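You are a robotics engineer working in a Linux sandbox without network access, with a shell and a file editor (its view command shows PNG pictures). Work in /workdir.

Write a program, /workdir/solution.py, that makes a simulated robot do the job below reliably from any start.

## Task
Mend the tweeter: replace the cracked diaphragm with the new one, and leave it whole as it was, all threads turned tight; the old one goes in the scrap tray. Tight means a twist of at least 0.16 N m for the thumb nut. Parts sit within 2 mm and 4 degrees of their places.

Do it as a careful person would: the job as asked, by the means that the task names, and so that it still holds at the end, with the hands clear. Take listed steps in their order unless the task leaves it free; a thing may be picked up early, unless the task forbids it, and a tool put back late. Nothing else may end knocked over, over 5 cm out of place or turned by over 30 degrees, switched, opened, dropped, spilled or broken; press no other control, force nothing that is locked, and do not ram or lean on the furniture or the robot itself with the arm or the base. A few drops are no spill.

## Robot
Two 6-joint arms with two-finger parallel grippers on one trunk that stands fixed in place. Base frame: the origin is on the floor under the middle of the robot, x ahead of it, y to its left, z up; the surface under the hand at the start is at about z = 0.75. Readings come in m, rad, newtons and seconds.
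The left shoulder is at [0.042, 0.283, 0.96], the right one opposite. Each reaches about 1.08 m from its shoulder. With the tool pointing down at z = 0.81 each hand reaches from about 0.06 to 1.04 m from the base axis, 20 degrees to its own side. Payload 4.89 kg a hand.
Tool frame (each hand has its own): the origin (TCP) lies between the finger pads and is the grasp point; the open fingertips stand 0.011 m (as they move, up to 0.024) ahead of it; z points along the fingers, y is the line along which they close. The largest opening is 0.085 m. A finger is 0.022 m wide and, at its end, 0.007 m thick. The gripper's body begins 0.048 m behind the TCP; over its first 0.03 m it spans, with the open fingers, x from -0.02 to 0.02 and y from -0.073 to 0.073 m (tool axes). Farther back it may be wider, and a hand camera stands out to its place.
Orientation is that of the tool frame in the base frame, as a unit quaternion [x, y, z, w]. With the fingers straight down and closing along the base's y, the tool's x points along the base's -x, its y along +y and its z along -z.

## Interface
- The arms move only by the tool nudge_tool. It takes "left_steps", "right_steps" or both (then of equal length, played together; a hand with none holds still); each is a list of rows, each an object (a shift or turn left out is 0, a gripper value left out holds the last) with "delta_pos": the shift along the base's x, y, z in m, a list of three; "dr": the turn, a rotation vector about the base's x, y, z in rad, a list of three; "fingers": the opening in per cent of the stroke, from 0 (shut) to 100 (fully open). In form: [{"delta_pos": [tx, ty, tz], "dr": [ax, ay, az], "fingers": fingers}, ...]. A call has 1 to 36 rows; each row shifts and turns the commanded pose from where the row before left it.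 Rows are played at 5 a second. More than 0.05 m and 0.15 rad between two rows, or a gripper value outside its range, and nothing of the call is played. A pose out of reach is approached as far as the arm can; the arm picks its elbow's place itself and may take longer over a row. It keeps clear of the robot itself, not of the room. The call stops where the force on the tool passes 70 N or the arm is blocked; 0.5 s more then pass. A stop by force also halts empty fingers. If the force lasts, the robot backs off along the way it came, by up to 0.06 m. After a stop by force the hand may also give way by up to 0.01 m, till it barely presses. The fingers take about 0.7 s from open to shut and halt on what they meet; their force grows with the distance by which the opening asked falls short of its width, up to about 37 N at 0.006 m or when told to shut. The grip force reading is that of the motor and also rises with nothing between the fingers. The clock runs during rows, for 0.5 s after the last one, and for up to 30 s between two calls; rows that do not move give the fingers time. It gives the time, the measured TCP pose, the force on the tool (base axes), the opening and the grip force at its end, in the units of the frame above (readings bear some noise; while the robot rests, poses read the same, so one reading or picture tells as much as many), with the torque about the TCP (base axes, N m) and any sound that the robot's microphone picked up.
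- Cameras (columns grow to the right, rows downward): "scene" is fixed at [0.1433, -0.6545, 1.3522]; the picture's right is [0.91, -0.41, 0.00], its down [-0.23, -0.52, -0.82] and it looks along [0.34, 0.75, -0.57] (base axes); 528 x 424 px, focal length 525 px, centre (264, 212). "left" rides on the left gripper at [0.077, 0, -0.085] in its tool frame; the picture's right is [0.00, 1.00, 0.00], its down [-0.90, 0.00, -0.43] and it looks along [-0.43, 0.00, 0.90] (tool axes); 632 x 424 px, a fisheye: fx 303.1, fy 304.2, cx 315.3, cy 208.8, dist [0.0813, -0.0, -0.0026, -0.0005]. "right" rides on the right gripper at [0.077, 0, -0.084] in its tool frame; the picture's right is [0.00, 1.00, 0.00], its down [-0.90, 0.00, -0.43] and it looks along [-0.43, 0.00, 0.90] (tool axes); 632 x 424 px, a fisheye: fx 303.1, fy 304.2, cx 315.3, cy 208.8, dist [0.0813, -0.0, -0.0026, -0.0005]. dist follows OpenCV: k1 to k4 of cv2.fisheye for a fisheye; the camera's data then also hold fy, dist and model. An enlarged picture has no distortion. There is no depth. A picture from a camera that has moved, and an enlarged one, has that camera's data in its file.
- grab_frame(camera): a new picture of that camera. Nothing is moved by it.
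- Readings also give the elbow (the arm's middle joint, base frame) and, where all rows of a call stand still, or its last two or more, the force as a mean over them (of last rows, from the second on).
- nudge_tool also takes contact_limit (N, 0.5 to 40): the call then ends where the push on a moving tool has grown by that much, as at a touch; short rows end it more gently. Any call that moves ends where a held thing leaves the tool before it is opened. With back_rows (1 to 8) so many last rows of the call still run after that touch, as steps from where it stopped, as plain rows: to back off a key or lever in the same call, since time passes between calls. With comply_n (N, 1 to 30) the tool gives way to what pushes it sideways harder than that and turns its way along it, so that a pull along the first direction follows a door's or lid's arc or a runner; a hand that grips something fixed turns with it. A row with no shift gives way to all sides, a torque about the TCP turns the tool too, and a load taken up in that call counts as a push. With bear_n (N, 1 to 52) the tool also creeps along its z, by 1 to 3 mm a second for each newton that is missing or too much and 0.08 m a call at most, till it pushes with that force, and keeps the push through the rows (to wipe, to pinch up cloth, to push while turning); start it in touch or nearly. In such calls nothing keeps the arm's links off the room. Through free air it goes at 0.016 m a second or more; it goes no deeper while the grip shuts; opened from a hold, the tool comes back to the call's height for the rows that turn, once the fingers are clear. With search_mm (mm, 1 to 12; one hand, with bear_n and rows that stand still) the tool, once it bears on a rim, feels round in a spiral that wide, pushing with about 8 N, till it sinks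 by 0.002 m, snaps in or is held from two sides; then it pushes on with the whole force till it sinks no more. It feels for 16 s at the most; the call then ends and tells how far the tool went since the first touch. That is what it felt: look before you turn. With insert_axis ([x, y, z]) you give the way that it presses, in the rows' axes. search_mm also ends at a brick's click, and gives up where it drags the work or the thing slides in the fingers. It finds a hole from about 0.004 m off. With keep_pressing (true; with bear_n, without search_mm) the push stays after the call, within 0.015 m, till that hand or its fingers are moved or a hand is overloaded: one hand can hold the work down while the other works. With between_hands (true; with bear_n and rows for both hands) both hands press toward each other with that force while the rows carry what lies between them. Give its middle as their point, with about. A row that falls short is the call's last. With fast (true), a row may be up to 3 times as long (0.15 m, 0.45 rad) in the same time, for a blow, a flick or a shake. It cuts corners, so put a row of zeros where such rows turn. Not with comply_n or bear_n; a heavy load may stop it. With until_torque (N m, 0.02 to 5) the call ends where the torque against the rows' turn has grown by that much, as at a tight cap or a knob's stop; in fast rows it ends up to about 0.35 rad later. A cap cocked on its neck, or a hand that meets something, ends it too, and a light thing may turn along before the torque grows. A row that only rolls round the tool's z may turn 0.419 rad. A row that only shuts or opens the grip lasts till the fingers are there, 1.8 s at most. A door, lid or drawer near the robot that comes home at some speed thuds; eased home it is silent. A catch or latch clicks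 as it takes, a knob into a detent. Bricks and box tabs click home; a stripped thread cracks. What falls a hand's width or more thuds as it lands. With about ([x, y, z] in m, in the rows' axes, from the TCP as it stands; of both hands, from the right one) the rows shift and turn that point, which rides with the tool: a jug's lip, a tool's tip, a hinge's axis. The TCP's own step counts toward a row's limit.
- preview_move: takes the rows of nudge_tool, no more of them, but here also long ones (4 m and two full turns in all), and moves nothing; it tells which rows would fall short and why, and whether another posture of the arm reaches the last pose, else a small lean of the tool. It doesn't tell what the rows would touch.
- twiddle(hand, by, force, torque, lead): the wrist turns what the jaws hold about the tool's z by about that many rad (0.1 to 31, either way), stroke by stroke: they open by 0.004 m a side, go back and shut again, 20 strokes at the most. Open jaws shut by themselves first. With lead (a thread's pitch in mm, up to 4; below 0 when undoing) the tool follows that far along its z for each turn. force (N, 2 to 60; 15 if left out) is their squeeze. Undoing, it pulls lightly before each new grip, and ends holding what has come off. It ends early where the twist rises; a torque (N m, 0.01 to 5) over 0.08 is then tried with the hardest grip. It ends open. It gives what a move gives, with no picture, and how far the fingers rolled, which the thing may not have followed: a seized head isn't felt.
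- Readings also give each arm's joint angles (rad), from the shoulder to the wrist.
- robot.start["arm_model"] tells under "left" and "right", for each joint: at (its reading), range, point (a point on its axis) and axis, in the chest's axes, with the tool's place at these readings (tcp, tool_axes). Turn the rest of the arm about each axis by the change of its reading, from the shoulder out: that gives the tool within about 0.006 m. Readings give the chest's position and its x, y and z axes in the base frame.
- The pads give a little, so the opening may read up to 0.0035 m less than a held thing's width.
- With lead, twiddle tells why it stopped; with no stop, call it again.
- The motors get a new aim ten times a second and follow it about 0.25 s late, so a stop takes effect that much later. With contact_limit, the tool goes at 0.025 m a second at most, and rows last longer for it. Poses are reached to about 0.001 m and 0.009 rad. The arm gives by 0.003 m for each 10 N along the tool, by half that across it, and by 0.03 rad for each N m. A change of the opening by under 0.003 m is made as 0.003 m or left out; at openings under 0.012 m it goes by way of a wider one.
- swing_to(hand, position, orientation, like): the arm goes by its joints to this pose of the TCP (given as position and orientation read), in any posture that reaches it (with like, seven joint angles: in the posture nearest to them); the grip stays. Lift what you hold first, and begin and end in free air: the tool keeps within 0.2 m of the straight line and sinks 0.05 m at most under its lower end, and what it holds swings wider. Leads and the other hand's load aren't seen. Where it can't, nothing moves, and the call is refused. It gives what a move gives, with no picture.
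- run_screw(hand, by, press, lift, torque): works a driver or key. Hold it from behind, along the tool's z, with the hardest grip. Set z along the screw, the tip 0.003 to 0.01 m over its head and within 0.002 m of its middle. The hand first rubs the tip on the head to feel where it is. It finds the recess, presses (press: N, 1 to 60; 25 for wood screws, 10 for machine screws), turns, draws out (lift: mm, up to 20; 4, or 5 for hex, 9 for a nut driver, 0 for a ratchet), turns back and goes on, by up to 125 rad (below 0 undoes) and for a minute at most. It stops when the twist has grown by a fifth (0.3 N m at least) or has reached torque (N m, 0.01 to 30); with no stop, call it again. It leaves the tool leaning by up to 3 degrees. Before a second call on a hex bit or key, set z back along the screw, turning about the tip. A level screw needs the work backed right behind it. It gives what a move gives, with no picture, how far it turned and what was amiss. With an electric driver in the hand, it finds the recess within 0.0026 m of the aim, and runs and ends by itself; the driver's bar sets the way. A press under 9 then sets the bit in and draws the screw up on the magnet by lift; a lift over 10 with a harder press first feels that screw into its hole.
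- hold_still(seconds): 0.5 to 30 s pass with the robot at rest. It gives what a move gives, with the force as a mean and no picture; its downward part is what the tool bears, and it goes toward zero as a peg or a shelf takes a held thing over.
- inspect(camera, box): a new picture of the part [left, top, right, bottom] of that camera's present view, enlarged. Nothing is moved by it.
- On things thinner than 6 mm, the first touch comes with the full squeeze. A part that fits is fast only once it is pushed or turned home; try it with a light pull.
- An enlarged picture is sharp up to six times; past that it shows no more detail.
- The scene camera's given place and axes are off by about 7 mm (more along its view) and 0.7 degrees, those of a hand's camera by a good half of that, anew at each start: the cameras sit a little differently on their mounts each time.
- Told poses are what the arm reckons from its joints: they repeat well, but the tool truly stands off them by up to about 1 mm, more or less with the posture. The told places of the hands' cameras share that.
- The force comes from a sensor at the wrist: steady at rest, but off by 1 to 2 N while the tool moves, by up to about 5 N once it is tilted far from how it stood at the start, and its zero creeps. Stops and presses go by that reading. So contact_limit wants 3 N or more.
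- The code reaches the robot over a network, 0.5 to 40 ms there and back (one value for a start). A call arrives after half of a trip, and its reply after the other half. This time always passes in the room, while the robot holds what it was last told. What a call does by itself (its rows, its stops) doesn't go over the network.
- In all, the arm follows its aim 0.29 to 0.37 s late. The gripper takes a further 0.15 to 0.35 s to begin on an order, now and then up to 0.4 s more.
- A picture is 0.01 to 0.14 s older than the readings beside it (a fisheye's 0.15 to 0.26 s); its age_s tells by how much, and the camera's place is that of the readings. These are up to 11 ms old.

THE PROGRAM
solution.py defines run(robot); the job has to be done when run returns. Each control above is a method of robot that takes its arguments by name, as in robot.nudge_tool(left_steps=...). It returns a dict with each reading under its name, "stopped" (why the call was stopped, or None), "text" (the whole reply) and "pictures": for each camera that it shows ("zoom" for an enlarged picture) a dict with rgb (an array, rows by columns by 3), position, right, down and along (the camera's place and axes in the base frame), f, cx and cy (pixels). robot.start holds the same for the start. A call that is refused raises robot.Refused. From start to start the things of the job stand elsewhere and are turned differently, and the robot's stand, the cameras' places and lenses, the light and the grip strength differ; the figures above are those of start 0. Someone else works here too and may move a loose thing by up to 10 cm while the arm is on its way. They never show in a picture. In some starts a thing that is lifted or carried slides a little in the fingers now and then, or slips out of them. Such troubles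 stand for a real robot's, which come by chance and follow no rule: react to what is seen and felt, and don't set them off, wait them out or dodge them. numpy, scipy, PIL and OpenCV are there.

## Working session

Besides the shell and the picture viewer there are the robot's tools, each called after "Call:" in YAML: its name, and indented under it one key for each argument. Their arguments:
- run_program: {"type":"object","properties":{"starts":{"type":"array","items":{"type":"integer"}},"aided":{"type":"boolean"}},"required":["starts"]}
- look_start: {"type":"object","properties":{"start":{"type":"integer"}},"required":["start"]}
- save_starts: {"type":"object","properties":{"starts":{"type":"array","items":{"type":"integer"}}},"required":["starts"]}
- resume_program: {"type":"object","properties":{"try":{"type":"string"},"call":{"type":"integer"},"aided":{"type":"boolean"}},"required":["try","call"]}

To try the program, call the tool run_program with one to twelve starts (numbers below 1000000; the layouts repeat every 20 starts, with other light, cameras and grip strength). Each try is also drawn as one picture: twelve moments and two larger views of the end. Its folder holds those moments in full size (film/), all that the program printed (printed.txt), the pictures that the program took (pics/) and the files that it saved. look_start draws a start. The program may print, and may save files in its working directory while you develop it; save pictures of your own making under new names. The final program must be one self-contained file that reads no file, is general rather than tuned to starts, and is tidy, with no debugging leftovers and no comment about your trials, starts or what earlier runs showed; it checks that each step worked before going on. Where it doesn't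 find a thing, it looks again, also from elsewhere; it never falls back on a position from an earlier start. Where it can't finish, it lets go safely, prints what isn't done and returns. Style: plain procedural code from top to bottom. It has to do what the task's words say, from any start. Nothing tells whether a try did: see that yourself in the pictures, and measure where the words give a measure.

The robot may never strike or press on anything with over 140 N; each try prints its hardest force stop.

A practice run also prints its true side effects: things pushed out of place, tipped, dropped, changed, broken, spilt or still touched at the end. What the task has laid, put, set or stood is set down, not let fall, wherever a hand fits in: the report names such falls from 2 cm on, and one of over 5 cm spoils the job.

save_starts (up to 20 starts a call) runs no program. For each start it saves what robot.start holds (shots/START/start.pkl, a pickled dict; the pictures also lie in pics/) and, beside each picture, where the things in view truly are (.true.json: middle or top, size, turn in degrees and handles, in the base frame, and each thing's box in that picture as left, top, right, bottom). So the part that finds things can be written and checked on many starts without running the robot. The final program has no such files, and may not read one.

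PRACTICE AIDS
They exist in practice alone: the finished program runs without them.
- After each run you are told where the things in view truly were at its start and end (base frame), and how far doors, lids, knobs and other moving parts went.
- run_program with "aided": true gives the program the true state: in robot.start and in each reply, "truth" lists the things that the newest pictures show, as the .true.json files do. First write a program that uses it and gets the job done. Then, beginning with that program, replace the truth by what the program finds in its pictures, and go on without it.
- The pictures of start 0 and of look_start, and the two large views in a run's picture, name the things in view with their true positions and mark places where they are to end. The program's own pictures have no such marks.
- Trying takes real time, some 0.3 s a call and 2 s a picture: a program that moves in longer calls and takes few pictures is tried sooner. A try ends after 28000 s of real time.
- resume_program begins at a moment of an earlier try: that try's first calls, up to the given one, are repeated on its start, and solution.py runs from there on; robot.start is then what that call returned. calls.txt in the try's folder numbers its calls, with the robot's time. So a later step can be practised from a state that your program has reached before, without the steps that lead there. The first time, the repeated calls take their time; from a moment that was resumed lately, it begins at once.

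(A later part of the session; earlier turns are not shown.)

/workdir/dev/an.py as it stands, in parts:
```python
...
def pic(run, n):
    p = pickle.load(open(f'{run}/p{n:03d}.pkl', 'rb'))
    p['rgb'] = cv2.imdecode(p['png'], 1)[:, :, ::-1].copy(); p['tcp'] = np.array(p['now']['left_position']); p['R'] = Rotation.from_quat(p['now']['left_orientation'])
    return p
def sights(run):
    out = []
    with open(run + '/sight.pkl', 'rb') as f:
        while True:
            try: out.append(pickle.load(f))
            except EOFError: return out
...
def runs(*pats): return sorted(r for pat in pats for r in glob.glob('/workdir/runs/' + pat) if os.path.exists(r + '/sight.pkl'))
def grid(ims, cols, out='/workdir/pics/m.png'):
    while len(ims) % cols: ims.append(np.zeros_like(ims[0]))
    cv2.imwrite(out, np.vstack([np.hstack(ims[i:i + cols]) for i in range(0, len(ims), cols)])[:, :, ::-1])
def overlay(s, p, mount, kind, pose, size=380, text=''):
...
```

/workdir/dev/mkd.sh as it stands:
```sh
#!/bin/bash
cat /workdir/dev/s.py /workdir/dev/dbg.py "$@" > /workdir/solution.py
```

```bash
    steps += [(f"take off the {part.kind}", take_off, part) for part in (cover, pad, ring)]
    steps += [("scrap the cracked diaphragm", scrap, cracked)]
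    steps += [(f"fit the {part.kind}", put_on, part) for part in (spare, ring, pad, cover)]
    steps += [(f"screw on nut {n}", screw_on, nut) for n, nut in enumerate(nuts, 1)]
    steps += [(f"make sure that nut {n} is tight", go_over, nut) for n, nut in enumerate(nuts, 1)]
    try:
        while steps:
            persist(job, *steps[0])
            steps.pop(0)
    except (Trouble, robot.Refused) as why:
        let_go(job)
        print(f"Stopped: {why}. Not done: " + "; ".join(what for what, _, _ in steps))
        return
    rise(job, SURVEY)
    print("The tweeter is mended.")
E
python3 - <<'E'
import re
d=open('/workdir/dev/dbg.py').read()
d=d.replace("_NAME = {'nut': 'thumb nut',","_NAME = {'nut': 'thumb nut', 'held nut': 'thumb nut',")
d=d.replace("held=j.held,","held=j.held and j.held.kind,")
d=d.replace("            else:\n                rows =","            elif name == 'preview_move': _log('   preview', kw['left_steps'][0]['delta_pos'][:2] + np.array(_D.job.now['left_position'][:2]), out['text'][:90])\n            else:\n                rows =")
d=d.replace("[x for x in a if isinstance(x, (str, int))]","[x.kind for x in a]")
d=d.replace("('get_ready', 'take_off', 'scrap', 'put_on', 'put_nut_on')","('get_ready', 'take_off', 'scrap', 'put_on', 'screw_on', 'go_over')")
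d=re.sub(r"for _n in 'find_tweeter.*?'\.split","for _n in 'find_tweeter feel_height calibrate find_mat look_from_above look_from_both_sides search find_tray free_spot in_hand reach_for unscrew held_by_thread fetch carry hold_over set_down insert run_down grip_anew turn_down tighten check_seated withdraw align squeeze release let_go'.split",d)
d=d.replace("def sightings(picture, mount, kind, guess, span, free=()):\n","def sightings(pictures, mount, kind, guess, span, free=()):\n    picture = pictures[0]\n")
d=d.replace("_sightings(picture, mount","_sightings(pictures, mount").replace("dict(n=picture.get('n'),","dict(n=picture.get('n'), ns=[p.get('n') for p in pictures],")
open('/workdir/dev/dbg.py','w').write(d)
a=open('/workdir/dev/an.py').read()
a=a.replace("NAME = {'nut': 'thumb nut',","NAME = {'nut': 'thumb nut', 'held nut': 'thumb nut',").replace("pose, 0.0003, 4)[:4]","pose, 4)[:4]")
open('/workdir/dev/an.py','w').write(a)
E
cat > t12.py <<'E'
from an import *
import s
from s import *
# the new fit against the logged one
for run in runs('013*'):
    last=None; d={}
    for g in sights(run):
        if 'calibrate' in g['stack'] or not g['out']: continue
        p=pic(run,g['n']); kind=g['kind']; free=g['free']; guess=g['guess'].copy()
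        if 'in_hand' in g['stack'] and kind=='nut':
            T,t=true(p,'nut',guess)
            if t['yaw']==last: continue
            last=t['yaw']; guess[2]=T[2]; guess[5]=0
            out=sightings([p],g['mount'],'held nut',guess,0.012,[np.r_[0,0,0,p['R'].apply([0,1,0])]])
            q,pose=out[0]; print(g['n'],'held',round(q,2),p['R'].inv().apply(pose[:3]-T)*1e3,'tilt',np.degrees(p['R'].inv().apply(pose[3:]))[1].round(1),t['tilt'])
            continue
        out=sightings([p],g['mount'],kind,guess,g['span'],free)
        if not out: print('NONE',g['n'],kind); continue
        o=min(out,key=lambda o:apart(o[1],g['out'][0][1]))
        d.setdefault((kind,'in_hand' in g['stack']),[]).append([o[0],g['out'][0][0],*np.abs(o[1]-g['out'][0][1])[:3]*1e3])
    for k,v in d.items(): print(run[-8:],k,np.min(v,0)[:2],np.max(v,0)[2:])
E
python3 t12.py
```

```text
9 held 0.65 [-0.79  0.33  0.  ] tilt -0.4 0
12 held 0.85 [ 0.07 -0.04 -0.  ] tilt -0.2 0
15 held 0.85 [-0.08 -0.02  0.  ] tilt -0.0 0
_start21 ('nut', False) [0.57 0.74] [0.02 0.05 0.  ]
_start21 ('cover', False) [0.64 0.65] [0.01 0.   0.  ]
_start21 ('cover', True) [0.71 0.76] [0.01 0.01 0.02]
_start21 ('pad', False) [0.67 0.65] [0.01 0.03 0.  ]
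_start21 ('pad', True) [0.97 1.  ] [0.1  0.01 0.12]
_start21 ('ring', False) [0.81 0.81] [0.01 0.   0.  ]
_start21 ('ring', True) [0.91 0.93] [0.14 0.03 0.16]
9 held 0.77 [0.24 0.53 0.  ] tilt -0.0 0
12 held 0.8 [-0.29  0.7  -0.  ] tilt 0.5 0
15 held 0.86 [ 0.19  1.06 -0.  ] tilt -0.3 0
60 held 0.87 [-0.71 -0.66  0.  ] tilt 0.6 0
63 held 0.85 [-0.93 -0.75 -0.  ] tilt -2.3 2
64 held 0.8 [-2.05 -0.23  0.01] tilt -3.3 4
68 held 0.84 [-0.72 -0.54  0.  ] tilt -0.6 0
72 held 0.81 [-0.2  -0.44  0.  ] tilt -0.5 1
_start42 ('nut', False) [0.84 0.84] [0.06 0.02 0.  ]
_start42 ('cover', False) [0.48 0.58] [0.04 0.06 0.  ]
_start42 ('cover', True) [0.75 0.74] [0.07 0.02 0.07]
_start42 ('pad', False) [0.63 0.63] [0.04 0.07 0.  ]
_start42 ('pad', True) [0.89 0.89] [0.06 0.01 0.1 ]
_start42 ('ring', False) [0.85 0.84] [0.03 0.07 0.  ]
_start42 ('ring', True) [0.89 0.89] [0.05 0.02 0.07]
_start42 ('cracked diaphragm', False) [0.87 0.93] [0.05 0.08 0.  ]
_start42 ('cracked diaphragm', True) [0.89 0.97] [0.09 0.03 0.1 ]
_start42 ('magnet', False) [0.69 0.66] [0.04 0.05 0.  ]
_start42 ('new diaphragm', False) [0.62 0.74] [0.13 0.14 0.  ]
_start42 ('new diaphragm', True) [0.96 0.97] [0.06 0.01 0.08]
_start42 ('stud', False) [0.91 0.94] [0.04 0.02 0.  ]
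9 held 0.85 [-1.23 -0.2   0.01] tilt -0.6 0
12 held 0.81 [-1.24  0.01 -0.  ] tilt 0.0 0
15 held 0.83 [-0.74 -0.74 -0.  ] tilt 0.2 0
56 held 0.77 [ 0.83 -0.2   0.  ] tilt 1.3 1
59 held 0.79 [-0.19 -0.64 -0.  ] tilt 0.3 1
60 held 0.86 [1.01 0.04 0.01] tilt 1.3 1
70 held 0.83 [ 0.02 -0.82  0.  ] tilt -0.0 0
3_start5 ('nut', False) [0.73 0.79] [0.05 0.03 0.  ]
3_start5 ('cover', False) [0.62 0.63] [0.14 0.02 0.  ]
3_start5 ('cover', True) [0.7  0.71] [0.06 0.05 0.1 ]
3_start5 ('pad', False) [0.54 0.57] [0.02 0.02 0.  ]
3_start5 ('pad', True) [0.88 0.9 ] [0.29 0.06 0.37]
3_start5 ('ring', False) [0.76 0.75] [0.04 0.03 0.  ]
3_start5 ('ring', True) [0.85 0.87] [0.08 0.03 0.11]
3_start5 ('cracked diaphragm', False) [0.89 0.98] [0.03 0.03 0.  ]
3_start5 ('cracked diaphragm', True) [0.85 0.94] [0.16 0.01 0.25]
3_start5 ('magnet', False) [0.66 0.66] [0.06 0.07 0.  ]
3_start5 ('new diaphragm', False) [0.61 0.64] [0.05 0.11 0.  ]
3_start5 ('new diaphragm', True) [0.97 1.  ] [0.16 0.03 0.19]
3_start5 ('stud', False) [0.8  0.91] [0.03 0.02 0.  ]
```

```bash
cd /workdir/dev && bash mkd.sh && python3 -c "import ast;ast.parse(open('/workdir/solution.py').read())" && python3 -m pyflakes s.py 2>/dev/null
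```

```text
(no output)
```

Call:
run_program:
  starts: [21,22,23,24]
  aided: true

```text
start 21: the program ran to its end; ended at 815 s after 599 calls; force stops 0; side effects: none; picture: runs/015_start21/film.png
truly, at the start (base frame, m): new diaphragm middle [0.387, -0.048, 0.768], turned -90.0 degrees; tweeter cover middle [0.342, 0.08, 0.822], turned -90.0 degrees; thumb nut middle [0.379, 0.08, 0.846], turned -90.0 degrees; thumb nut middle [0.324, 0.112, 0.846], turned -90.0 degrees; thumb nut middle [0.324, 0.048, 0.846], turned -90.0 degrees; scrap tray top [0.327, -0.165, 0.764], turned -90.0 degrees; heavy stapler lever middle [0.787, 0.285, 0.954], turned to -0.0 degrees (shut 0.0, open 32.0); label printer print key middle [0.763, 0.545, 0.836], slid to -0.0 (shut 0.0, open 0.003); pencil sharpener middle [0.84, 0.46, 0.807], turned -90.0 degrees; pencil sharpener plug middle [0.946, 0.4, 0.92], turned -90.0 degrees; pencil sharpener shavings tray middle [0.818, 0.46, 0.774], slid to 0.0 (shut 0.0, open 0.085); heavy stapler staple magazine middle [0.84, 0.284, 0.807], slid to 0.0 (shut 0.0, open 0.085); pencil middle [0.59, 0.425, 0.753], turned -90.0 degrees; label printer lid middle [0.843, 0.585, 0.841], turned to -0.0 degrees (shut 0.0, open 85.0); pencil middle [0.59, 0.449, 0.753], turned -90.0 degrees; heavy stapler middle [0.77, 0.285, 0.802], turned -90.0 degrees
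truly, at the end (base frame, m): new diaphragm middle [0.342, 0.08, 0.806], turned -89.0 degrees; spacer ring middle [0.341, 0.08, 0.815], turned -90.0 degrees; damping pad middle [0.34, 0.079, 0.824], turned -89.0 degrees; tweeter cover middle [0.324, 0.263, 0.784], turned -90.0 degrees; thumb nut middle [0.282, -0.014, 0.77], turned -146.0 degrees; thumb nut middle [0.282, 0.174, 0.77], turned -101.0 degrees; thumb nut middle [0.37, 0.188, 0.77], turned -113.0 degrees; cracked diaphragm middle [0.322, -0.165, 0.772], turned -90.0 degrees; scrap tray top [0.327, -0.165, 0.764], turned -90.0 degrees; tweeter magnet middle [0.342, 0.08, 0.804], turned -90.0 degrees; repair work board middle [0.342, 0.08, 0.758], turned -90.0 degrees; tweeter leaflet middle [0.553, -0.001, 0.881], turned -88.0 degrees; paper roll middle [0.525, 0.255, 0.778], turned 180.0 degrees; scrap tray middle [0.327, -0.165, 0.772], turned -90.0 degrees; staple strip middle [0.53, 0.34, 0.755], turned -90.0 degrees; letter middle [0.568, -0.4, 0.752], turned -178.0 degrees
truly, parts that move: heavy stapler lever turns from 0 (shut) to 32 (open) degrees: -0 at the start, -0 to -0 on the way, -0 at the end; label printer print key slides from 0 (shut) to 3 (open) mm: -0 at the start, -0 to -0 on the way, -0 at the end; pencil sharpener shavings tray slides from 0 (shut) to 85 (open) mm: 0 at the start, 0 to 0 on the way, 0 at the end; heavy stapler staple magazine slides from 0 (shut) to 85 (open) mm: 0 at the start, 0 to 0 on the way, 0 at the end; label printer lid turns from 0 (shut) to 85 (open) degrees: -0 at the start, -0 to -0 on the way, -0 at the end; adding machine plus key slides from 0 (shut) to 3 (open) mm: -0 at the start, -0 to -0 on the way, -0 at the end; adding machine minus key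 slides from 0 (shut) to 3 (open) mm: -0 at the start, -0 to -0 on the way, -0 at the end; adding machine clear key slides from 0 (shut) to 3 (open) mm: -0 at the start, -0 to -0 on the way, -0 at the end
find the things: the nuts were not seen well enough to calibrate the camera
fit the pad: it is not seen sitting in its place
fit the pad: it is not seen sitting in its place
fit the pad: it is not seen sitting in its place
fit the pad: it is not seen sitting in its place
fit the pad: it is not seen sitting in its place
fit the pad: it is not seen sitting in its place
Stopped: could not fit the pad. Not done: fit the pad; fit the cover; screw on nut 1; screw on nut 2; screw on nut 3; make sure that nut 1 is tight; make sure that nut 2 is tight; make sure that nut 3 is tight
t 815.3 floor 0.7599 mount [ 0.0039 -0.0049  0.0047 -0.0004 -0.0021 -0.0003]

start 22: the program ran to its end; ended at 232 s after 186 calls; force stops 0; side effects: none; picture: runs/015_start22/film.png
truly, at the start (base frame, m): new diaphragm middle [0.437, -0.048, 0.768], turned -90.0 degrees; tweeter cover middle [0.392, 0.08, 0.822], turned -90.0 degrees; thumb nut middle [0.429, 0.08, 0.846], turned -90.0 degrees; thumb nut middle [0.374, 0.112, 0.846], turned -90.0 degrees; thumb nut middle [0.374, 0.048, 0.846], turned -90.0 degrees; scrap tray top [0.377, -0.165, 0.764], turned -90.0 degrees; heavy stapler lever middle [0.837, 0.285, 0.954], turned to -0.0 degrees (shut 0.0, open 32.0); paper roll middle [0.575, 0.255, 0.778], turned 180.0 degrees; scrap tray middle [0.377, -0.165, 0.772], turned -90.0 degrees; tweeter leaflet middle [0.612, -0.02, 0.881], turned -90.0 degrees; staple strip middle [0.58, 0.34, 0.755], turned -90.0 degrees; adding machine total key middle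 [0.729, -0.179, 0.781], slid to -0.0 (shut 0.0, open 0.003); letter middle [0.618, -0.4, 0.752], turned -178.0 degrees; letter middle [0.618, -0.4, 0.751], turned -180.0 degrees; adding machine zero key middle [0.729, -0.151, 0.781], slid to -0.0 (shut 0.0, open 0.003); adding machine plus key middle [0.756, -0.207, 0.787], slid to -0.0 (shut 0.0, open 0.003)
truly, at the end (base frame, m): new diaphragm middle [0.437, -0.048, 0.768], turned -90.0 degrees; tweeter cover middle [0.392, 0.08, 0.822], turned -90.0 degrees; thumb nut middle [0.429, 0.08, 0.846], turned -90.0 degrees; thumb nut middle [0.374, 0.112, 0.846], turned -90.0 degrees; thumb nut middle [0.374, 0.048, 0.846], turned -90.0 degrees; scrap tray top [0.377, -0.165, 0.764], turned -90.0 degrees; tweeter magnet middle [0.392, 0.08, 0.804], turned -90.0 degrees; repair work board middle [0.392, 0.08, 0.758], turned -90.0 degrees; tweeter leaflet middle [0.612, -0.02, 0.881], turned -90.0 degrees; scrap tray middle [0.377, -0.165, 0.772], turned -90.0 degrees; paper roll middle [0.575, 0.255, 0.778], turned 180.0 degrees; staple strip middle [0.58, 0.34, 0.755], turned -90.0 degrees; letter middle [0.618, -0.4, 0.752], turned -178.0 degrees; letter middle [0.618, -0.4, 0.751], turned -180.0 degrees; wad of receipts middle [0.43, -0.72, 0.754], turned -76.0 degrees; adding machine zero key middle [0.729, -0.151, 0.781], slid to -0.0 (shut 0.0, open 0.003)
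truly, parts that move: heavy stapler lever turns from 0 (shut) to 32 (open) degrees: -0 at the start, -0 to -0 on the way, -0 at the end; adding machine total key slides from 0 (shut) to 3 (open) mm: -0 at the start, -0 to -0 on the way, -0 at the end; adding machine zero key slides from 0 (shut) to 3 (open) mm: -0 at the start, -0 to -0 on the way, -0 at the end; adding machine plus key slides from 0 (shut) to 3 (open) mm: -0 at the start, -0 to -0 on the way, -0 at the end; adding machine three key slides from 0 (shut) to 3 (open) mm: -0 at the start, -0 to -0 on the way, -0 at the end; hole punch lever turns from 0 (shut) to 34 (open) degrees: -0 at the start, -0 to -0 on the way, -0 at the end; adding machine one key slides from 0 (shut) to 3 (open) mm: -0 at the start, -0 to -0 on the way, -0 at the end
find the things: the tweeter was not found
find the things: the tweeter was not found
find the things: the tweeter was not found
find the things: the tweeter was not found
find the things: the tweeter was not found
find the things: the nuts were not seen well enough to calibrate the camera
Stopped: could not find the things. Not done: find the things; undo nut 1; undo nut 2; undo nut 3; take off the cover; take off the pad; take off the ring; scrap the cracked diaphragm; fit the new diaphragm; fit the ring; fit the pad; fit the cover; screw on nut 1; screw on nut 2; screw on nut 3; make sure that nut 1 is tight; make sure that nut 2 is tight; make sure that nut 3 is tight
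t 232.1 floor 0.76 mount [0. 0. 0. 0. 0. 0.]

start 23: the program ran to its end; ended at 878 s after 614 calls; force stops 0; side effects: none; picture: runs/015_start23/film.png
truly, at the start (base frame, m): new diaphragm middle [0.487, 0.052, 0.768], turned -90.0 degrees; tweeter cover middle [0.442, 0.18, 0.822], turned -90.0 degrees; thumb nut middle [0.479, 0.18, 0.846], turned -90.0 degrees; thumb nut middle [0.424, 0.212, 0.846], turned -90.0 degrees; thumb nut middle [0.424, 0.148, 0.846], turned -90.0 degrees; scrap tray top [0.427, -0.065, 0.764], turned -90.0 degrees; heavy stapler lever middle [0.887, 0.385, 0.954], turned to -0.0 degrees (shut 0.0, open 32.0); tweeter leaflet middle [0.66, 0.097, 0.881], turned -88.0 degrees; paper roll middle [0.625, 0.355, 0.778], turned 180.0 degrees; staple strip middle [0.63, 0.44, 0.755], turned -90.0 degrees; scrap tray middle [0.427, -0.065, 0.772], turned -90.0 degrees; pencil middle [0.69, 0.525, 0.753], turned -90.0 degrees; pencil middle [0.69, 0.549, 0.753], turned -90.0 degrees; pencil middle [0.69, 0.573, 0.753], turned -90.0 degrees; pencil middle [0.69, 0.597, 0.753], turned -90.0 degrees; adding machine zero key middle [0.779, -0.051, 0.781], slid to -0.0 (shut 0.0, open 0.003)
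truly, at the end (base frame, m): new diaphragm middle [0.441, 0.179, 0.806], turned -89.0 degrees; spacer ring middle [0.441, 0.179, 0.815], turned -75.0 degrees; damping pad middle [0.44, 0.179, 0.824], turned -79.0 degrees; tweeter cover middle [0.451, 0.329, 0.784], turned -90.0 degrees; thumb nut middle [0.382, 0.273, 0.77], turned -158.0 degrees; thumb nut middle [0.382, 0.086, 0.77], turned -157.0 degrees; thumb nut middle [0.422, 0.07, 0.77], turned -158.0 degrees; cracked diaphragm middle [0.421, -0.066, 0.772], turned -90.0 degrees; scrap tray top [0.427, -0.065, 0.764], turned -90.0 degrees; tweeter magnet middle [0.442, 0.179, 0.804], turned -90.0 degrees; repair work board middle [0.442, 0.18, 0.758], turned -90.0 degrees; tweeter leaflet middle [0.66, 0.097, 0.881], turned -88.0 degrees; paper roll middle [0.625, 0.355, 0.778], turned 180.0 degrees; scrap tray middle [0.427, -0.065, 0.772], turned -90.0 degrees; staple strip middle [0.63, 0.44, 0.755], turned -90.0 degrees; wad of receipts middle [0.48, -0.62, 0.754], turned -76.0 degrees
truly, parts that move: heavy stapler lever turns from 0 (shut) to 32 (open) degrees: -0 at the start, -0 to -0 on the way, -0 at the end; adding machine zero key slides from 0 (shut) to 3 (open) mm: -0 at the start, -0 to -0 on the way, -0 at the end; adding machine total key slides from 0 (shut) to 3 (open) mm: -0 at the start, -0 to -0 on the way, -0 at the end; label printer print key slides from 0 (shut) to 3 (open) mm: -0 at the start, -0 to -0 on the way, -0 at the end; heavy stapler staple magazine slides from 0 (shut) to 85 (open) mm: 0 at the start, 0 to 0 on the way, 0 at the end; adding machine two key slides from 0 (shut) to 3 (open) mm: -0 at the start, -0 to -0 on the way, -0 at the end; adding machine three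 key slides from 0 (shut) to 3 (open) mm: -0 at the start, -0 to -0 on the way, -0 at the end; adding machine plus key slides from 0 (shut) to 3 (open) mm: -0 at the start, -0 to -0 on the way, -0 at the end
fit the ring: it did not land where it should
fit the pad: it did not land where it should
fit the pad: it is not seen sitting in its place
fit the pad: it is not seen sitting in its place
fit the pad: it is not seen sitting in its place
fit the pad: it is not seen sitting in its place
fit the pad: it is not seen sitting in its place
Stopped: could not fit the pad. Not done: fit the pad; fit the cover; screw on nut 1; screw on nut 2; screw on nut 3; make sure that nut 1 is tight; make sure that nut 2 is tight; make sure that nut 3 is tight
t 877.5 floor 0.7597 mount [-0.0027 -0.0007  0.001  -0.0018 -0.008   0.0028]

start 24: the program ran to its end; ended at 781 s after 556 calls; force stops 0; side effects: none; picture: runs/015_start24/film.png
truly, at the start (base frame, m): new diaphragm middle [0.487, 0.052, 0.768], turned -90.0 degrees; tweeter cover middle [0.442, 0.18, 0.822], turned -90.0 degrees; thumb nut middle [0.479, 0.18, 0.846], turned -90.0 degrees; thumb nut middle [0.424, 0.212, 0.846], turned -90.0 degrees; thumb nut middle [0.424, 0.148, 0.846], turned -90.0 degrees; scrap tray top [0.427, -0.065, 0.764], turned -90.0 degrees; heavy stapler lever middle [0.887, 0.385, 0.954], turned to -0.0 degrees (shut 0.0, open 32.0); tweeter leaflet middle [0.655, 0.092, 0.881], turned -91.0 degrees; paper roll middle [0.625, 0.355, 0.778], turned 180.0 degrees; scrap tray middle [0.427, -0.065, 0.772], turned -90.0 degrees; staple strip middle [0.63, 0.44, 0.755], turned -90.0 degrees; pencil middle [0.69, 0.525, 0.753], turned -90.0 degrees; pencil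 middle [0.69, 0.549, 0.753], turned -90.0 degrees; pencil middle [0.69, 0.573, 0.753], turned -90.0 degrees; adding machine total key middle [0.779, -0.079, 0.781], slid to -0.0 (shut 0.0, open 0.003); pencil middle [0.69, 0.597, 0.753], turned -90.0 degrees
truly, at the end (base frame, m): new diaphragm middle [0.442, 0.179, 0.806], turned -90.0 degrees; spacer ring middle [0.441, 0.179, 0.815], turned -89.0 degrees; damping pad middle [0.441, 0.179, 0.824], turned -89.0 degrees; tweeter cover middle [0.452, 0.33, 0.784], turned -90.0 degrees; thumb nut middle [0.382, 0.273, 0.77], turned -135.0 degrees; thumb nut middle [0.383, 0.086, 0.77], turned -134.0 degrees; thumb nut middle [0.422, 0.069, 0.77], turned -122.0 degrees; cracked diaphragm middle [0.42, -0.067, 0.772], turned -90.0 degrees; scrap tray top [0.427, -0.065, 0.764], turned -90.0 degrees; tweeter magnet middle [0.442, 0.179, 0.804], turned -90.0 degrees; repair work board middle [0.442, 0.18, 0.758], turned -90.0 degrees; tweeter leaflet middle [0.655, 0.092, 0.881], turned -91.0 degrees; paper roll middle [0.625, 0.355, 0.778], turned 180.0 degrees; scrap tray middle [0.427, -0.065, 0.772], turned -90.0 degrees; staple strip middle [0.63, 0.44, 0.755], turned -90.0 degrees; wad of receipts middle [0.48, -0.62, 0.754], turned -76.0 degrees
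truly, parts that move: heavy stapler lever turns from 0 (shut) to 32 (open) degrees: -0 at the start, -0 to -0 on the way, -0 at the end; adding machine total key slides from 0 (shut) to 3 (open) mm: -0 at the start, -0 to -0 on the way, -0 at the end; adding machine three key slides from 0 (shut) to 3 (open) mm: -0 at the start, -0 to -0 on the way, -0 at the end; adding machine plus key slides from 0 (shut) to 3 (open) mm: -0 at the start, -0 to -0 on the way, -0 at the end; label printer print key slides from 0 (shut) to 3 (open) mm: -0 at the start, -0 to -0 on the way, -0 at the end; adding machine six key slides from 0 (shut) to 3 (open) mm: -0 at the start, -0 to -0 on the way, -0 at the end; adding machine minus key slides from 0 (shut) to 3 (open) mm: -0 at the start, -0 to -0 on the way, -0 at the end
fit the pad: it is not seen sitting in its place
fit the pad: it is not seen sitting in its place
fit the pad: it is not seen sitting in its place
fit the pad: it is not seen sitting in its place
fit the pad: it is not seen sitting in its place
fit the pad: it is not seen sitting in its place
Stopped: could not fit the pad. Not done: fit the pad; fit the cover; screw on nut 1; screw on nut 2; screw on nut 3; make sure that nut 1 is tight; make sure that nut 2 is tight; make sure that nut 3 is tight
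t 780.6 floor 0.7597 mount [ 0.0015  0.0035  0.0009  0.0015 -0.      0.0027]
```

```bash
cd /workdir/runs && grep -h "see pad" 015_start24/log.txt 015_start23/log.txt| cut -c1-170 | head -24; grep "see nut" 015_start22/log.txt | cut -c1-200 | head -8;  grep "see nut" 015_start21/log.txt | cut -c1-160 | head -8; cd ../dev; python3 - <<'E'
from an import *
R='/workdir/runs/015_start'
ims=[]
for r,n in (('22',1),('22',2),('22',3),('21',2),('21',4),('21',5)):
    im=pic(R+r,n)['rgb']
    if im.shape[0]!=im.shape[1]: im=im[:,104:528]
    ims.append(cv2.resize(im,(500,500)))
grid(ims,3)
E
```

```text
   see pad pic 25 0.11s  | q=0.68 [0.4428 0.1782 0.8177] [ 0.   0.  -0.2] col=[55.16  0.21] err=[ 0.8 -0.8 -0.3] yaw=0.0 tilt=0
   see pad pic 26 0.07s  | q=1.00 [0.3749 0.3622 0.809 ] [ 0.   1.6 -0.3] col=[49.22  0.32] err=[ 0.9 -0.8 -1. ] yaw=0.0 tilt=0
   see pad pic 48 0.03s  | q=0.78 [0.3739 0.3632 0.7597] [ 0.   0.  -0.2] col=[48.53  0.25] err=[-0.1 -0.8 -0.3] yaw=0.0 tilt=0
   see pad pic 49 0.16s  | q=0.90 [0.4429 0.1781 0.867 ] [-0.   1.8  0.2] col=[49.24  0.29] err=[ 0.9 -0.9 -2. ] yaw=1.0 tilt=0
   see pad pic 50 0.18s  | q=0.95 [0.4422 0.1784 0.8293] [-0.   1.3  0.2] col=[49.5  0.3] err=[ 1.2 -0.6 -0.7] yaw=1.0 tilt=0
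   see pad pic 51 0.03s  | q=0.88 [0.4422 0.1777 0.8167] [-1.2  9.9  0.1] col=[49.15  0.24] err=[ 0.2 -1.3 -1.3] yaw=1.0 tilt=0
   see pad pic 53 0.50s  | q=0.58 [0.7551 0.1979 0.7597] [0. 0. 0.] col=[38.8   0.17] err=[313.1  18.9 -58.3] yaw=1.0 tilt=0 | q=0.51 [0.672  0.227  0.7597] [0. 0. 0.] co
   see pad pic 54 0.54s  | q=0.89 [0.4419 0.1779 0.8177] [-1.4 10.8  0.1] col=[49.31  0.24] err=[-0.1 -1.1 -0.3] yaw=1.0 tilt=0
   see pad pic 54 0.31s  | q=0.88 [0.4418 0.1779 0.8177] [-0.6 10.9  0.1] col=[49.46  0.24] err=[-0.2 -1.1 -0.3] yaw=1.0 tilt=0
   see pad pic 54 0.26s  | q=0.89 [0.4418 0.1779 0.8178] [-0.4 11.   0.1] col=[49.42  0.24] err=[-0.2 -1.1 -0.2] yaw=1.0 tilt=0
   see pad pic 54 0.25s  | q=0.53 [0.4386 0.1798 0.8244] [19.1 -3.8  0.1] col=[48.95  0.24] err=[-3.4  0.8  6.4] yaw=1.0 tilt=0
   see pad pic 54 0.25s  | q=0.53 [0.4317 0.184  0.8432] [ -6.3 -18.1   0.1] col=[32.88  0.32] err=[-10.3   5.   25.2] yaw=1.0 tilt=0
   see pad pic 54 0.17s  NONE truth [([0.442, 0.179, 0.824], 0)]
   see pad pic 56 0.10s  | q=0.79 [0.4418 0.1776 0.8177] [-1.4 10.8  0.1] col=[49.32  0.24] err=[-0.2 -1.4 -0.3] yaw=1.0 tilt=0
   see pad pic 57 0.10s  | q=0.91 [0.444  0.1777 0.8657] [-0.   1.2  0.2] col=[49.24  0.29] err=[ 1.  -0.3 -1.3] yaw=1.0 tilt=1
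   see pad pic 58 0.19s  | q=0.95 [0.442  0.1787 0.8295] [-0.   1.3  0.2] col=[49.73  0.29] err=[ 1.  -0.3 -1.5] yaw=1.0 tilt=1
   see pad pic 59 0.06s  | q=0.91 [0.441  0.1782 0.8177] [-0.1 11.2  0.1] col=[49.25  0.24] err=[-0.  -0.8 -0.3] yaw=1.0 tilt=0
   see pad pic 61 0.47s  | q=0.53 [0.7509 0.1985 0.7597] [0. 0. 0.] col=[38.62  0.17] err=[309.9  19.5 -58.3] yaw=1.0 tilt=0 | q=0.50 [ 0.6102 -0.0551  0.7597] [0. 0. 0.]
   see pad pic 62 0.47s  | q=0.83 [0.4412 0.1783 0.8173] [ 0.3 11.   0.1] col=[49.56  0.24] err=[ 0.2 -0.7 -0.7] yaw=1.0 tilt=0
   see pad pic 62 0.30s  | q=0.81 [0.4409 0.1784 0.8179] [ 1.8 11.1  0.1] col=[49.42  0.24] err=[-0.1 -0.6 -0.1] yaw=1.0 tilt=0
   see pad pic 62 0.27s  | q=0.77 [0.4409 0.1784 0.8179] [ 2.2 11.1  0.1] col=[49.39  0.24] err=[-0.1 -0.6 -0.1] yaw=1.0 tilt=0
   see pad pic 62 0.29s  | q=0.59 [0.4379 0.1798 0.8237] [17.9 -0.4  0.1] col=[49.09  0.24] err=[-3.1  0.8  5.7] yaw=1.0 tilt=0
   see pad pic 62 0.22s  NONE truth [([0.441, 0.179, 0.824], 0)]
   see pad pic 62 0.21s  | q=0.50 [0.4298 0.172  0.8425] [ 2.1 -7.7  0.1] col=[49.17  0.23] err=[-11.2  -7.   24.5] yaw=1.0 tilt=0
   see nut pic 1 0.15s  | q=0.72 [0.4234 0.0809 0.836 ] [0. 0. 0.] col=[36.78  0.82] err=[-5.6  0.9  0. ] yaw=0.0 tilt=0 | q=0.70 [0.3673 0.1138 0.836 ] [0. 0. 0.] col=[37.64  0.83] err=[-6.7  1.8  0.
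   see nut pic 2 0.06s  | q=0.51 [0.4283 0.0818 0.836 ] [0. 0. 0.] col=[35.98  0.85] err=[-0.7  1.8  0. ] yaw=0.0 tilt=0 | q=0.49 [0.3695 0.0479 0.836 ] [0. 0. 0.] col=[37.68  0.82] err=[-4.5 -0.1  0.
   see nut pic 3 0.15s  | q=0.58 [0.424  0.0868 0.836 ] [0. 0. 0.] col=[37.51  0.84] err=[-5.   6.8  0. ] yaw=0.0 tilt=0 | q=0.54 [0.3672 0.0533 0.836 ] [0. 0. 0.] col=[37.25  0.84] err=[-6.8  5.3  0.
   see nut pic 4 0.05s  | q=0.49 [0.369  0.0477 0.836 ] [0. 0. 0.] col=[38.66  0.82] err=[-5.  -0.3  0. ] yaw=0.0 tilt=0 | q=0.48 [0.4278 0.0812 0.836 ] [0. 0. 0.] col=[35.96  0.87] err=[-1.2  1.2  0.
   see nut pic 5 0.19s  | q=0.73 [0.3684 0.0456 0.836 ] [0. 0. 0.] col=[40.49  0.72] err=[-5.6 -2.4  0. ] yaw=0.0 tilt=0 | q=0.67 [0.4245 0.078  0.836 ] [0. 0. 0.] col=[39.73  0.76] err=[-4.5 -2.   0.
   see nut pic 6 0.07s  | q=0.54 [0.4281 0.0814 0.836 ] [0. 0. 0.] col=[35.83  0.87] err=[-0.9  1.4  0. ] yaw=0.0 tilt=0
   see nut pic 7 0.11s  | q=0.78 [0.4213 0.081  0.836 ] [0. 0. 0.] col=[41.22  0.73] err=[-7.7  1.   0. ] yaw=0.0 tilt=0 | q=0.46 [ 0.5748 -0.0103  0.836 ] [0. 0. 0.] col=[38.89  0.61] err=[145.8 -90.
   see nut pic 8 0.12s  | q=0.79 [0.426  0.0814 0.836 ] [0. 0. 0.] col=[36.59  0.82] err=[-3.   1.4  0. ] yaw=0.0 tilt=0 | q=0.59 [0.3703 0.1146 0.836 ] [0. 0. 0.] col=[35.62  0.84] err=[-3.7  2.6  0.
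   see nut pic 1 0.14s  | q=0.77 [0.3814 0.075  0.836 ] [0. 0. 0.] col=[41.64  0.78] err=[ 2.4 -5.   0. ] yaw=0.0 tilt=0 | q=0.74 [0.3253 0.1072 0.836 ] [0. 0. 
   see nut pic 2 0.04s  | q=0.63 [0.386  0.0764 0.836 ] [0. 0. 0.] col=[41.13  0.8 ] err=[ 7.  -3.6  0. ] yaw=0.0 tilt=0 | q=0.49 [0.3281 0.0431 0.836 ] [0. 0. 
   see nut pic 3 0.13s  | q=0.60 [0.3814 0.0795 0.836 ] [0. 0. 0.] col=[42.14  0.77] err=[ 2.4 -0.5  0. ] yaw=0.0 tilt=0 | q=0.59 [0.3242 0.1116 0.836 ] [0. 0. 
   see nut pic 4 0.03s  | q=0.59 [0.3864 0.0762 0.836 ] [0. 0. 0.] col=[41.43  0.8 ] err=[ 7.4 -3.8  0. ] yaw=0.0 tilt=0 | q=0.45 [0.3285 0.0427 0.836 ] [0. 0. 
   see nut pic 5 0.10s  | q=0.67 [0.3267 0.0395 0.836 ] [0. 0. 0.] col=[46.39  0.65] err=[ 2.7 -8.5  0. ] yaw=0.0 tilt=0 | q=0.63 [0.3827 0.0723 0.836 ] [0. 0. 
   see nut pic 6 0.05s  | q=0.57 [0.3864 0.0766 0.836 ] [0. 0. 0.] col=[41.03  0.79] err=[ 7.4 -3.4  0. ] yaw=0.0 tilt=0 | q=0.51 [0.3283 0.0431 0.836 ] [0. 0. 
   see nut pic 7 0.02s  NONE truth [([0.379, 0.08, 0.846], 0), ([0.324, 0.112, 0.846], 0), ([0.324, 0.048, 0.846], 0)]
   see nut pic 8 0.01s  NONE truth [([0.379, 0.08, 0.846], 0), ([0.324, 0.112, 0.846], 0), ([0.324, 0.048, 0.846], 0)]
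```

View /workdir/pics/m.png

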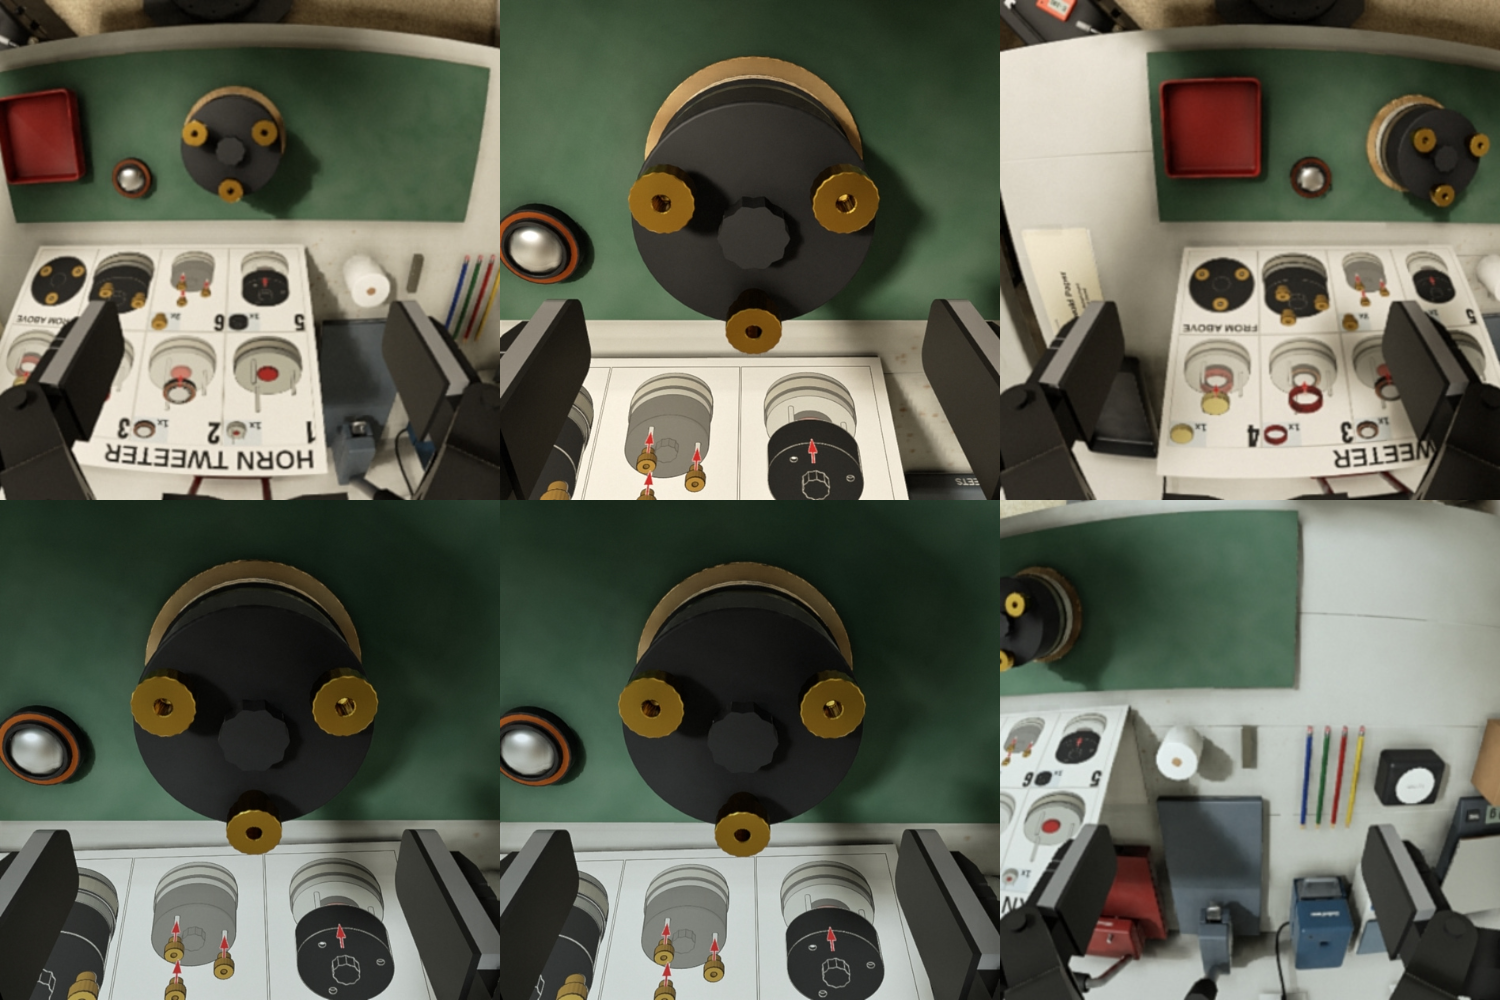

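```bash
cd /workdir/runs && grep -B9 "did not land" 015_start23/log.txt | cut -c1-250; cd ../dev; python3 - <<'E'
from an import *
import s
ims=[]
for run in runs('015_start24','015_start21'):
    seen=set()
    for g in sights(run):
        if g['out'] and ('check_seated' in g['stack'] or g['kind'] in('cover','pad') and 'reach_for' in g['stack']) :
            key=(g['kind'],g['stack'][0],g['stack'][-1])
            if key in seen: continue
            seen.add(key)
            q,pose=g['out'][0]
            ims.append(overlay(s,pic(run,g['n']),g['mount'],g['kind'],pose,text=f"{run[-2:]} {g['n']} {g['kind']} {q:.2f} {np.degrees(pose[3:5]).round(1)}"))
grid(ims[:12],4)
E
```

```text
   pic 42 inspect
   see ring pic 42 0.07s  | q=0.86 [0.4436 0.1787 0.8659] [ 0.  -0.2  0.1] col=[2.5  0.81] err=[ 1.6 -0.3 -2.1] yaw=1.0 tilt=0
  insert/hold_over       t=527.6 d=[-1.3  0.1  0. ] w=[0. 0. 0.]   -> p=[0.4418 0.1795 0.8915] q6=0.265 F=[0.0, 0.2, -0.2] Tz=0.0 gap=0.0499 g=18.0  
  put_on/insert          t=530.7 d=[  0.    0.  -47.1] w=[0. 0. 0.]  [4] -> p=[0.4411 0.1792 0.8441] q6=0.267 F=[0.3, 0.0, 0.2] Tz=-0.01 gap=0.0499 g=17.6  
  insert/hold_over       t=531.8 d=[0. 0. 0.] w=[0. 0. 0.]   -> p=[0.4412 0.1792 0.8442] q6=0.267 F=[0.1, 0.0, 0.2] Tz=-0.01 gap=0.0499 g=17.9  
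   pic 43 inspect
   see ring pic 43 0.20s  | q=0.86 [0.4424 0.1789 0.8187] [ 0.  -0.8  0.1] col=[2.36 0.82] err=[ 1.4 -0.1 -2.3] yaw=1.0 tilt=0
  insert/hold_over       t=532.9 d=[-0.2 -0.1  0. ] w=[0. 0. 0.]   -> p=[0.4412 0.1792 0.8442] q6=0.267 F=[0.1, -0.2, 0.1] Tz=-0.01 gap=0.0499 g=18.0  
  put_on/insert          t=536.8 d=[  0.   0. -15.] w=[0. 0. 0.]  [4] -> p=[0.4413 0.1793 0.8312] q6=0.265 F=[-0.5, 0.4, 3.7] Tz=-0.02 gap=0.0499 g=17.7  
TROUBLE in put_on/insert it did not land where it should
--
  put_on/insert          t=640.1 d=[0. 0. 4.] w=[0. 0. 0.]   -> p=[0.4408 0.1785 0.8558] q6=0.278 F=[0.3, 0.2, 0.2] Tz=-0.01 gap=0.0418 g=17.9  
  insert/hold_over       t=641.2 d=[0. 0. 0.] w=[0. 0. 0.]   -> p=[0.4409 0.1785 0.8559] q6=0.278 F=[0.3, 0.3, 0.0] Tz=-0.02 gap=0.0418 g=17.6  
   pic 60 inspect
   see pad pic 60 0.10s  | q=0.88 [0.4433 0.178  0.8256] [ 0.  -1.7  0.5] col=[54.16  0.29] err=[ 2.3 -1.  -2.4] yaw=1.0 tilt=3
  insert/hold_over       t=642.2 d=[-0.6  0.6  0. ] w=[0. 0. 0.]   -> p=[0.4401 0.179  0.8558] q6=0.276 F=[0.6, 0.2, 0.1] Tz=0.0 gap=0.0418 g=17.9  
  insert/align           t=643.1 d=[0.6 0.1 0. ] w=[0. 0. 0.]   -> p=[0.4409 0.1797 0.8558] q6=0.274 F=[0.5, 0.0, -0.2] Tz=-0.01 gap=0.0418 g=17.6  
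  insert/align           t=644.0 d=[ 0.2 -0.4  0. ] w=[0. 0. 0.]   -> p=[0.4409 0.1797 0.8558] q6=0.274 F=[0.3, 0.3, -0.1] Tz=-0.01 gap=0.0418 g=16.9  
  insert/align           t=644.9 d=[ 0.2 -0.4  0. ] w=[0. 0. 0.]   -> p=[0.4413 0.1794 0.8557] q6=0.274 F=[0.7, 0.2, -0.6] Tz=-0.01 gap=0.0418 g=17.9  
  put_on/insert          t=647.9 d=[  0.    0.  -11.7] w=[0. 0. 0.]  [4] -> p=[0.4417 0.1787 0.8448] q6=0.276 F=[0.4, 0.8, 1.7] Tz=-0.02 gap=0.0418 g=17.7  
TROUBLE in put_on/insert it did not land where it should
```

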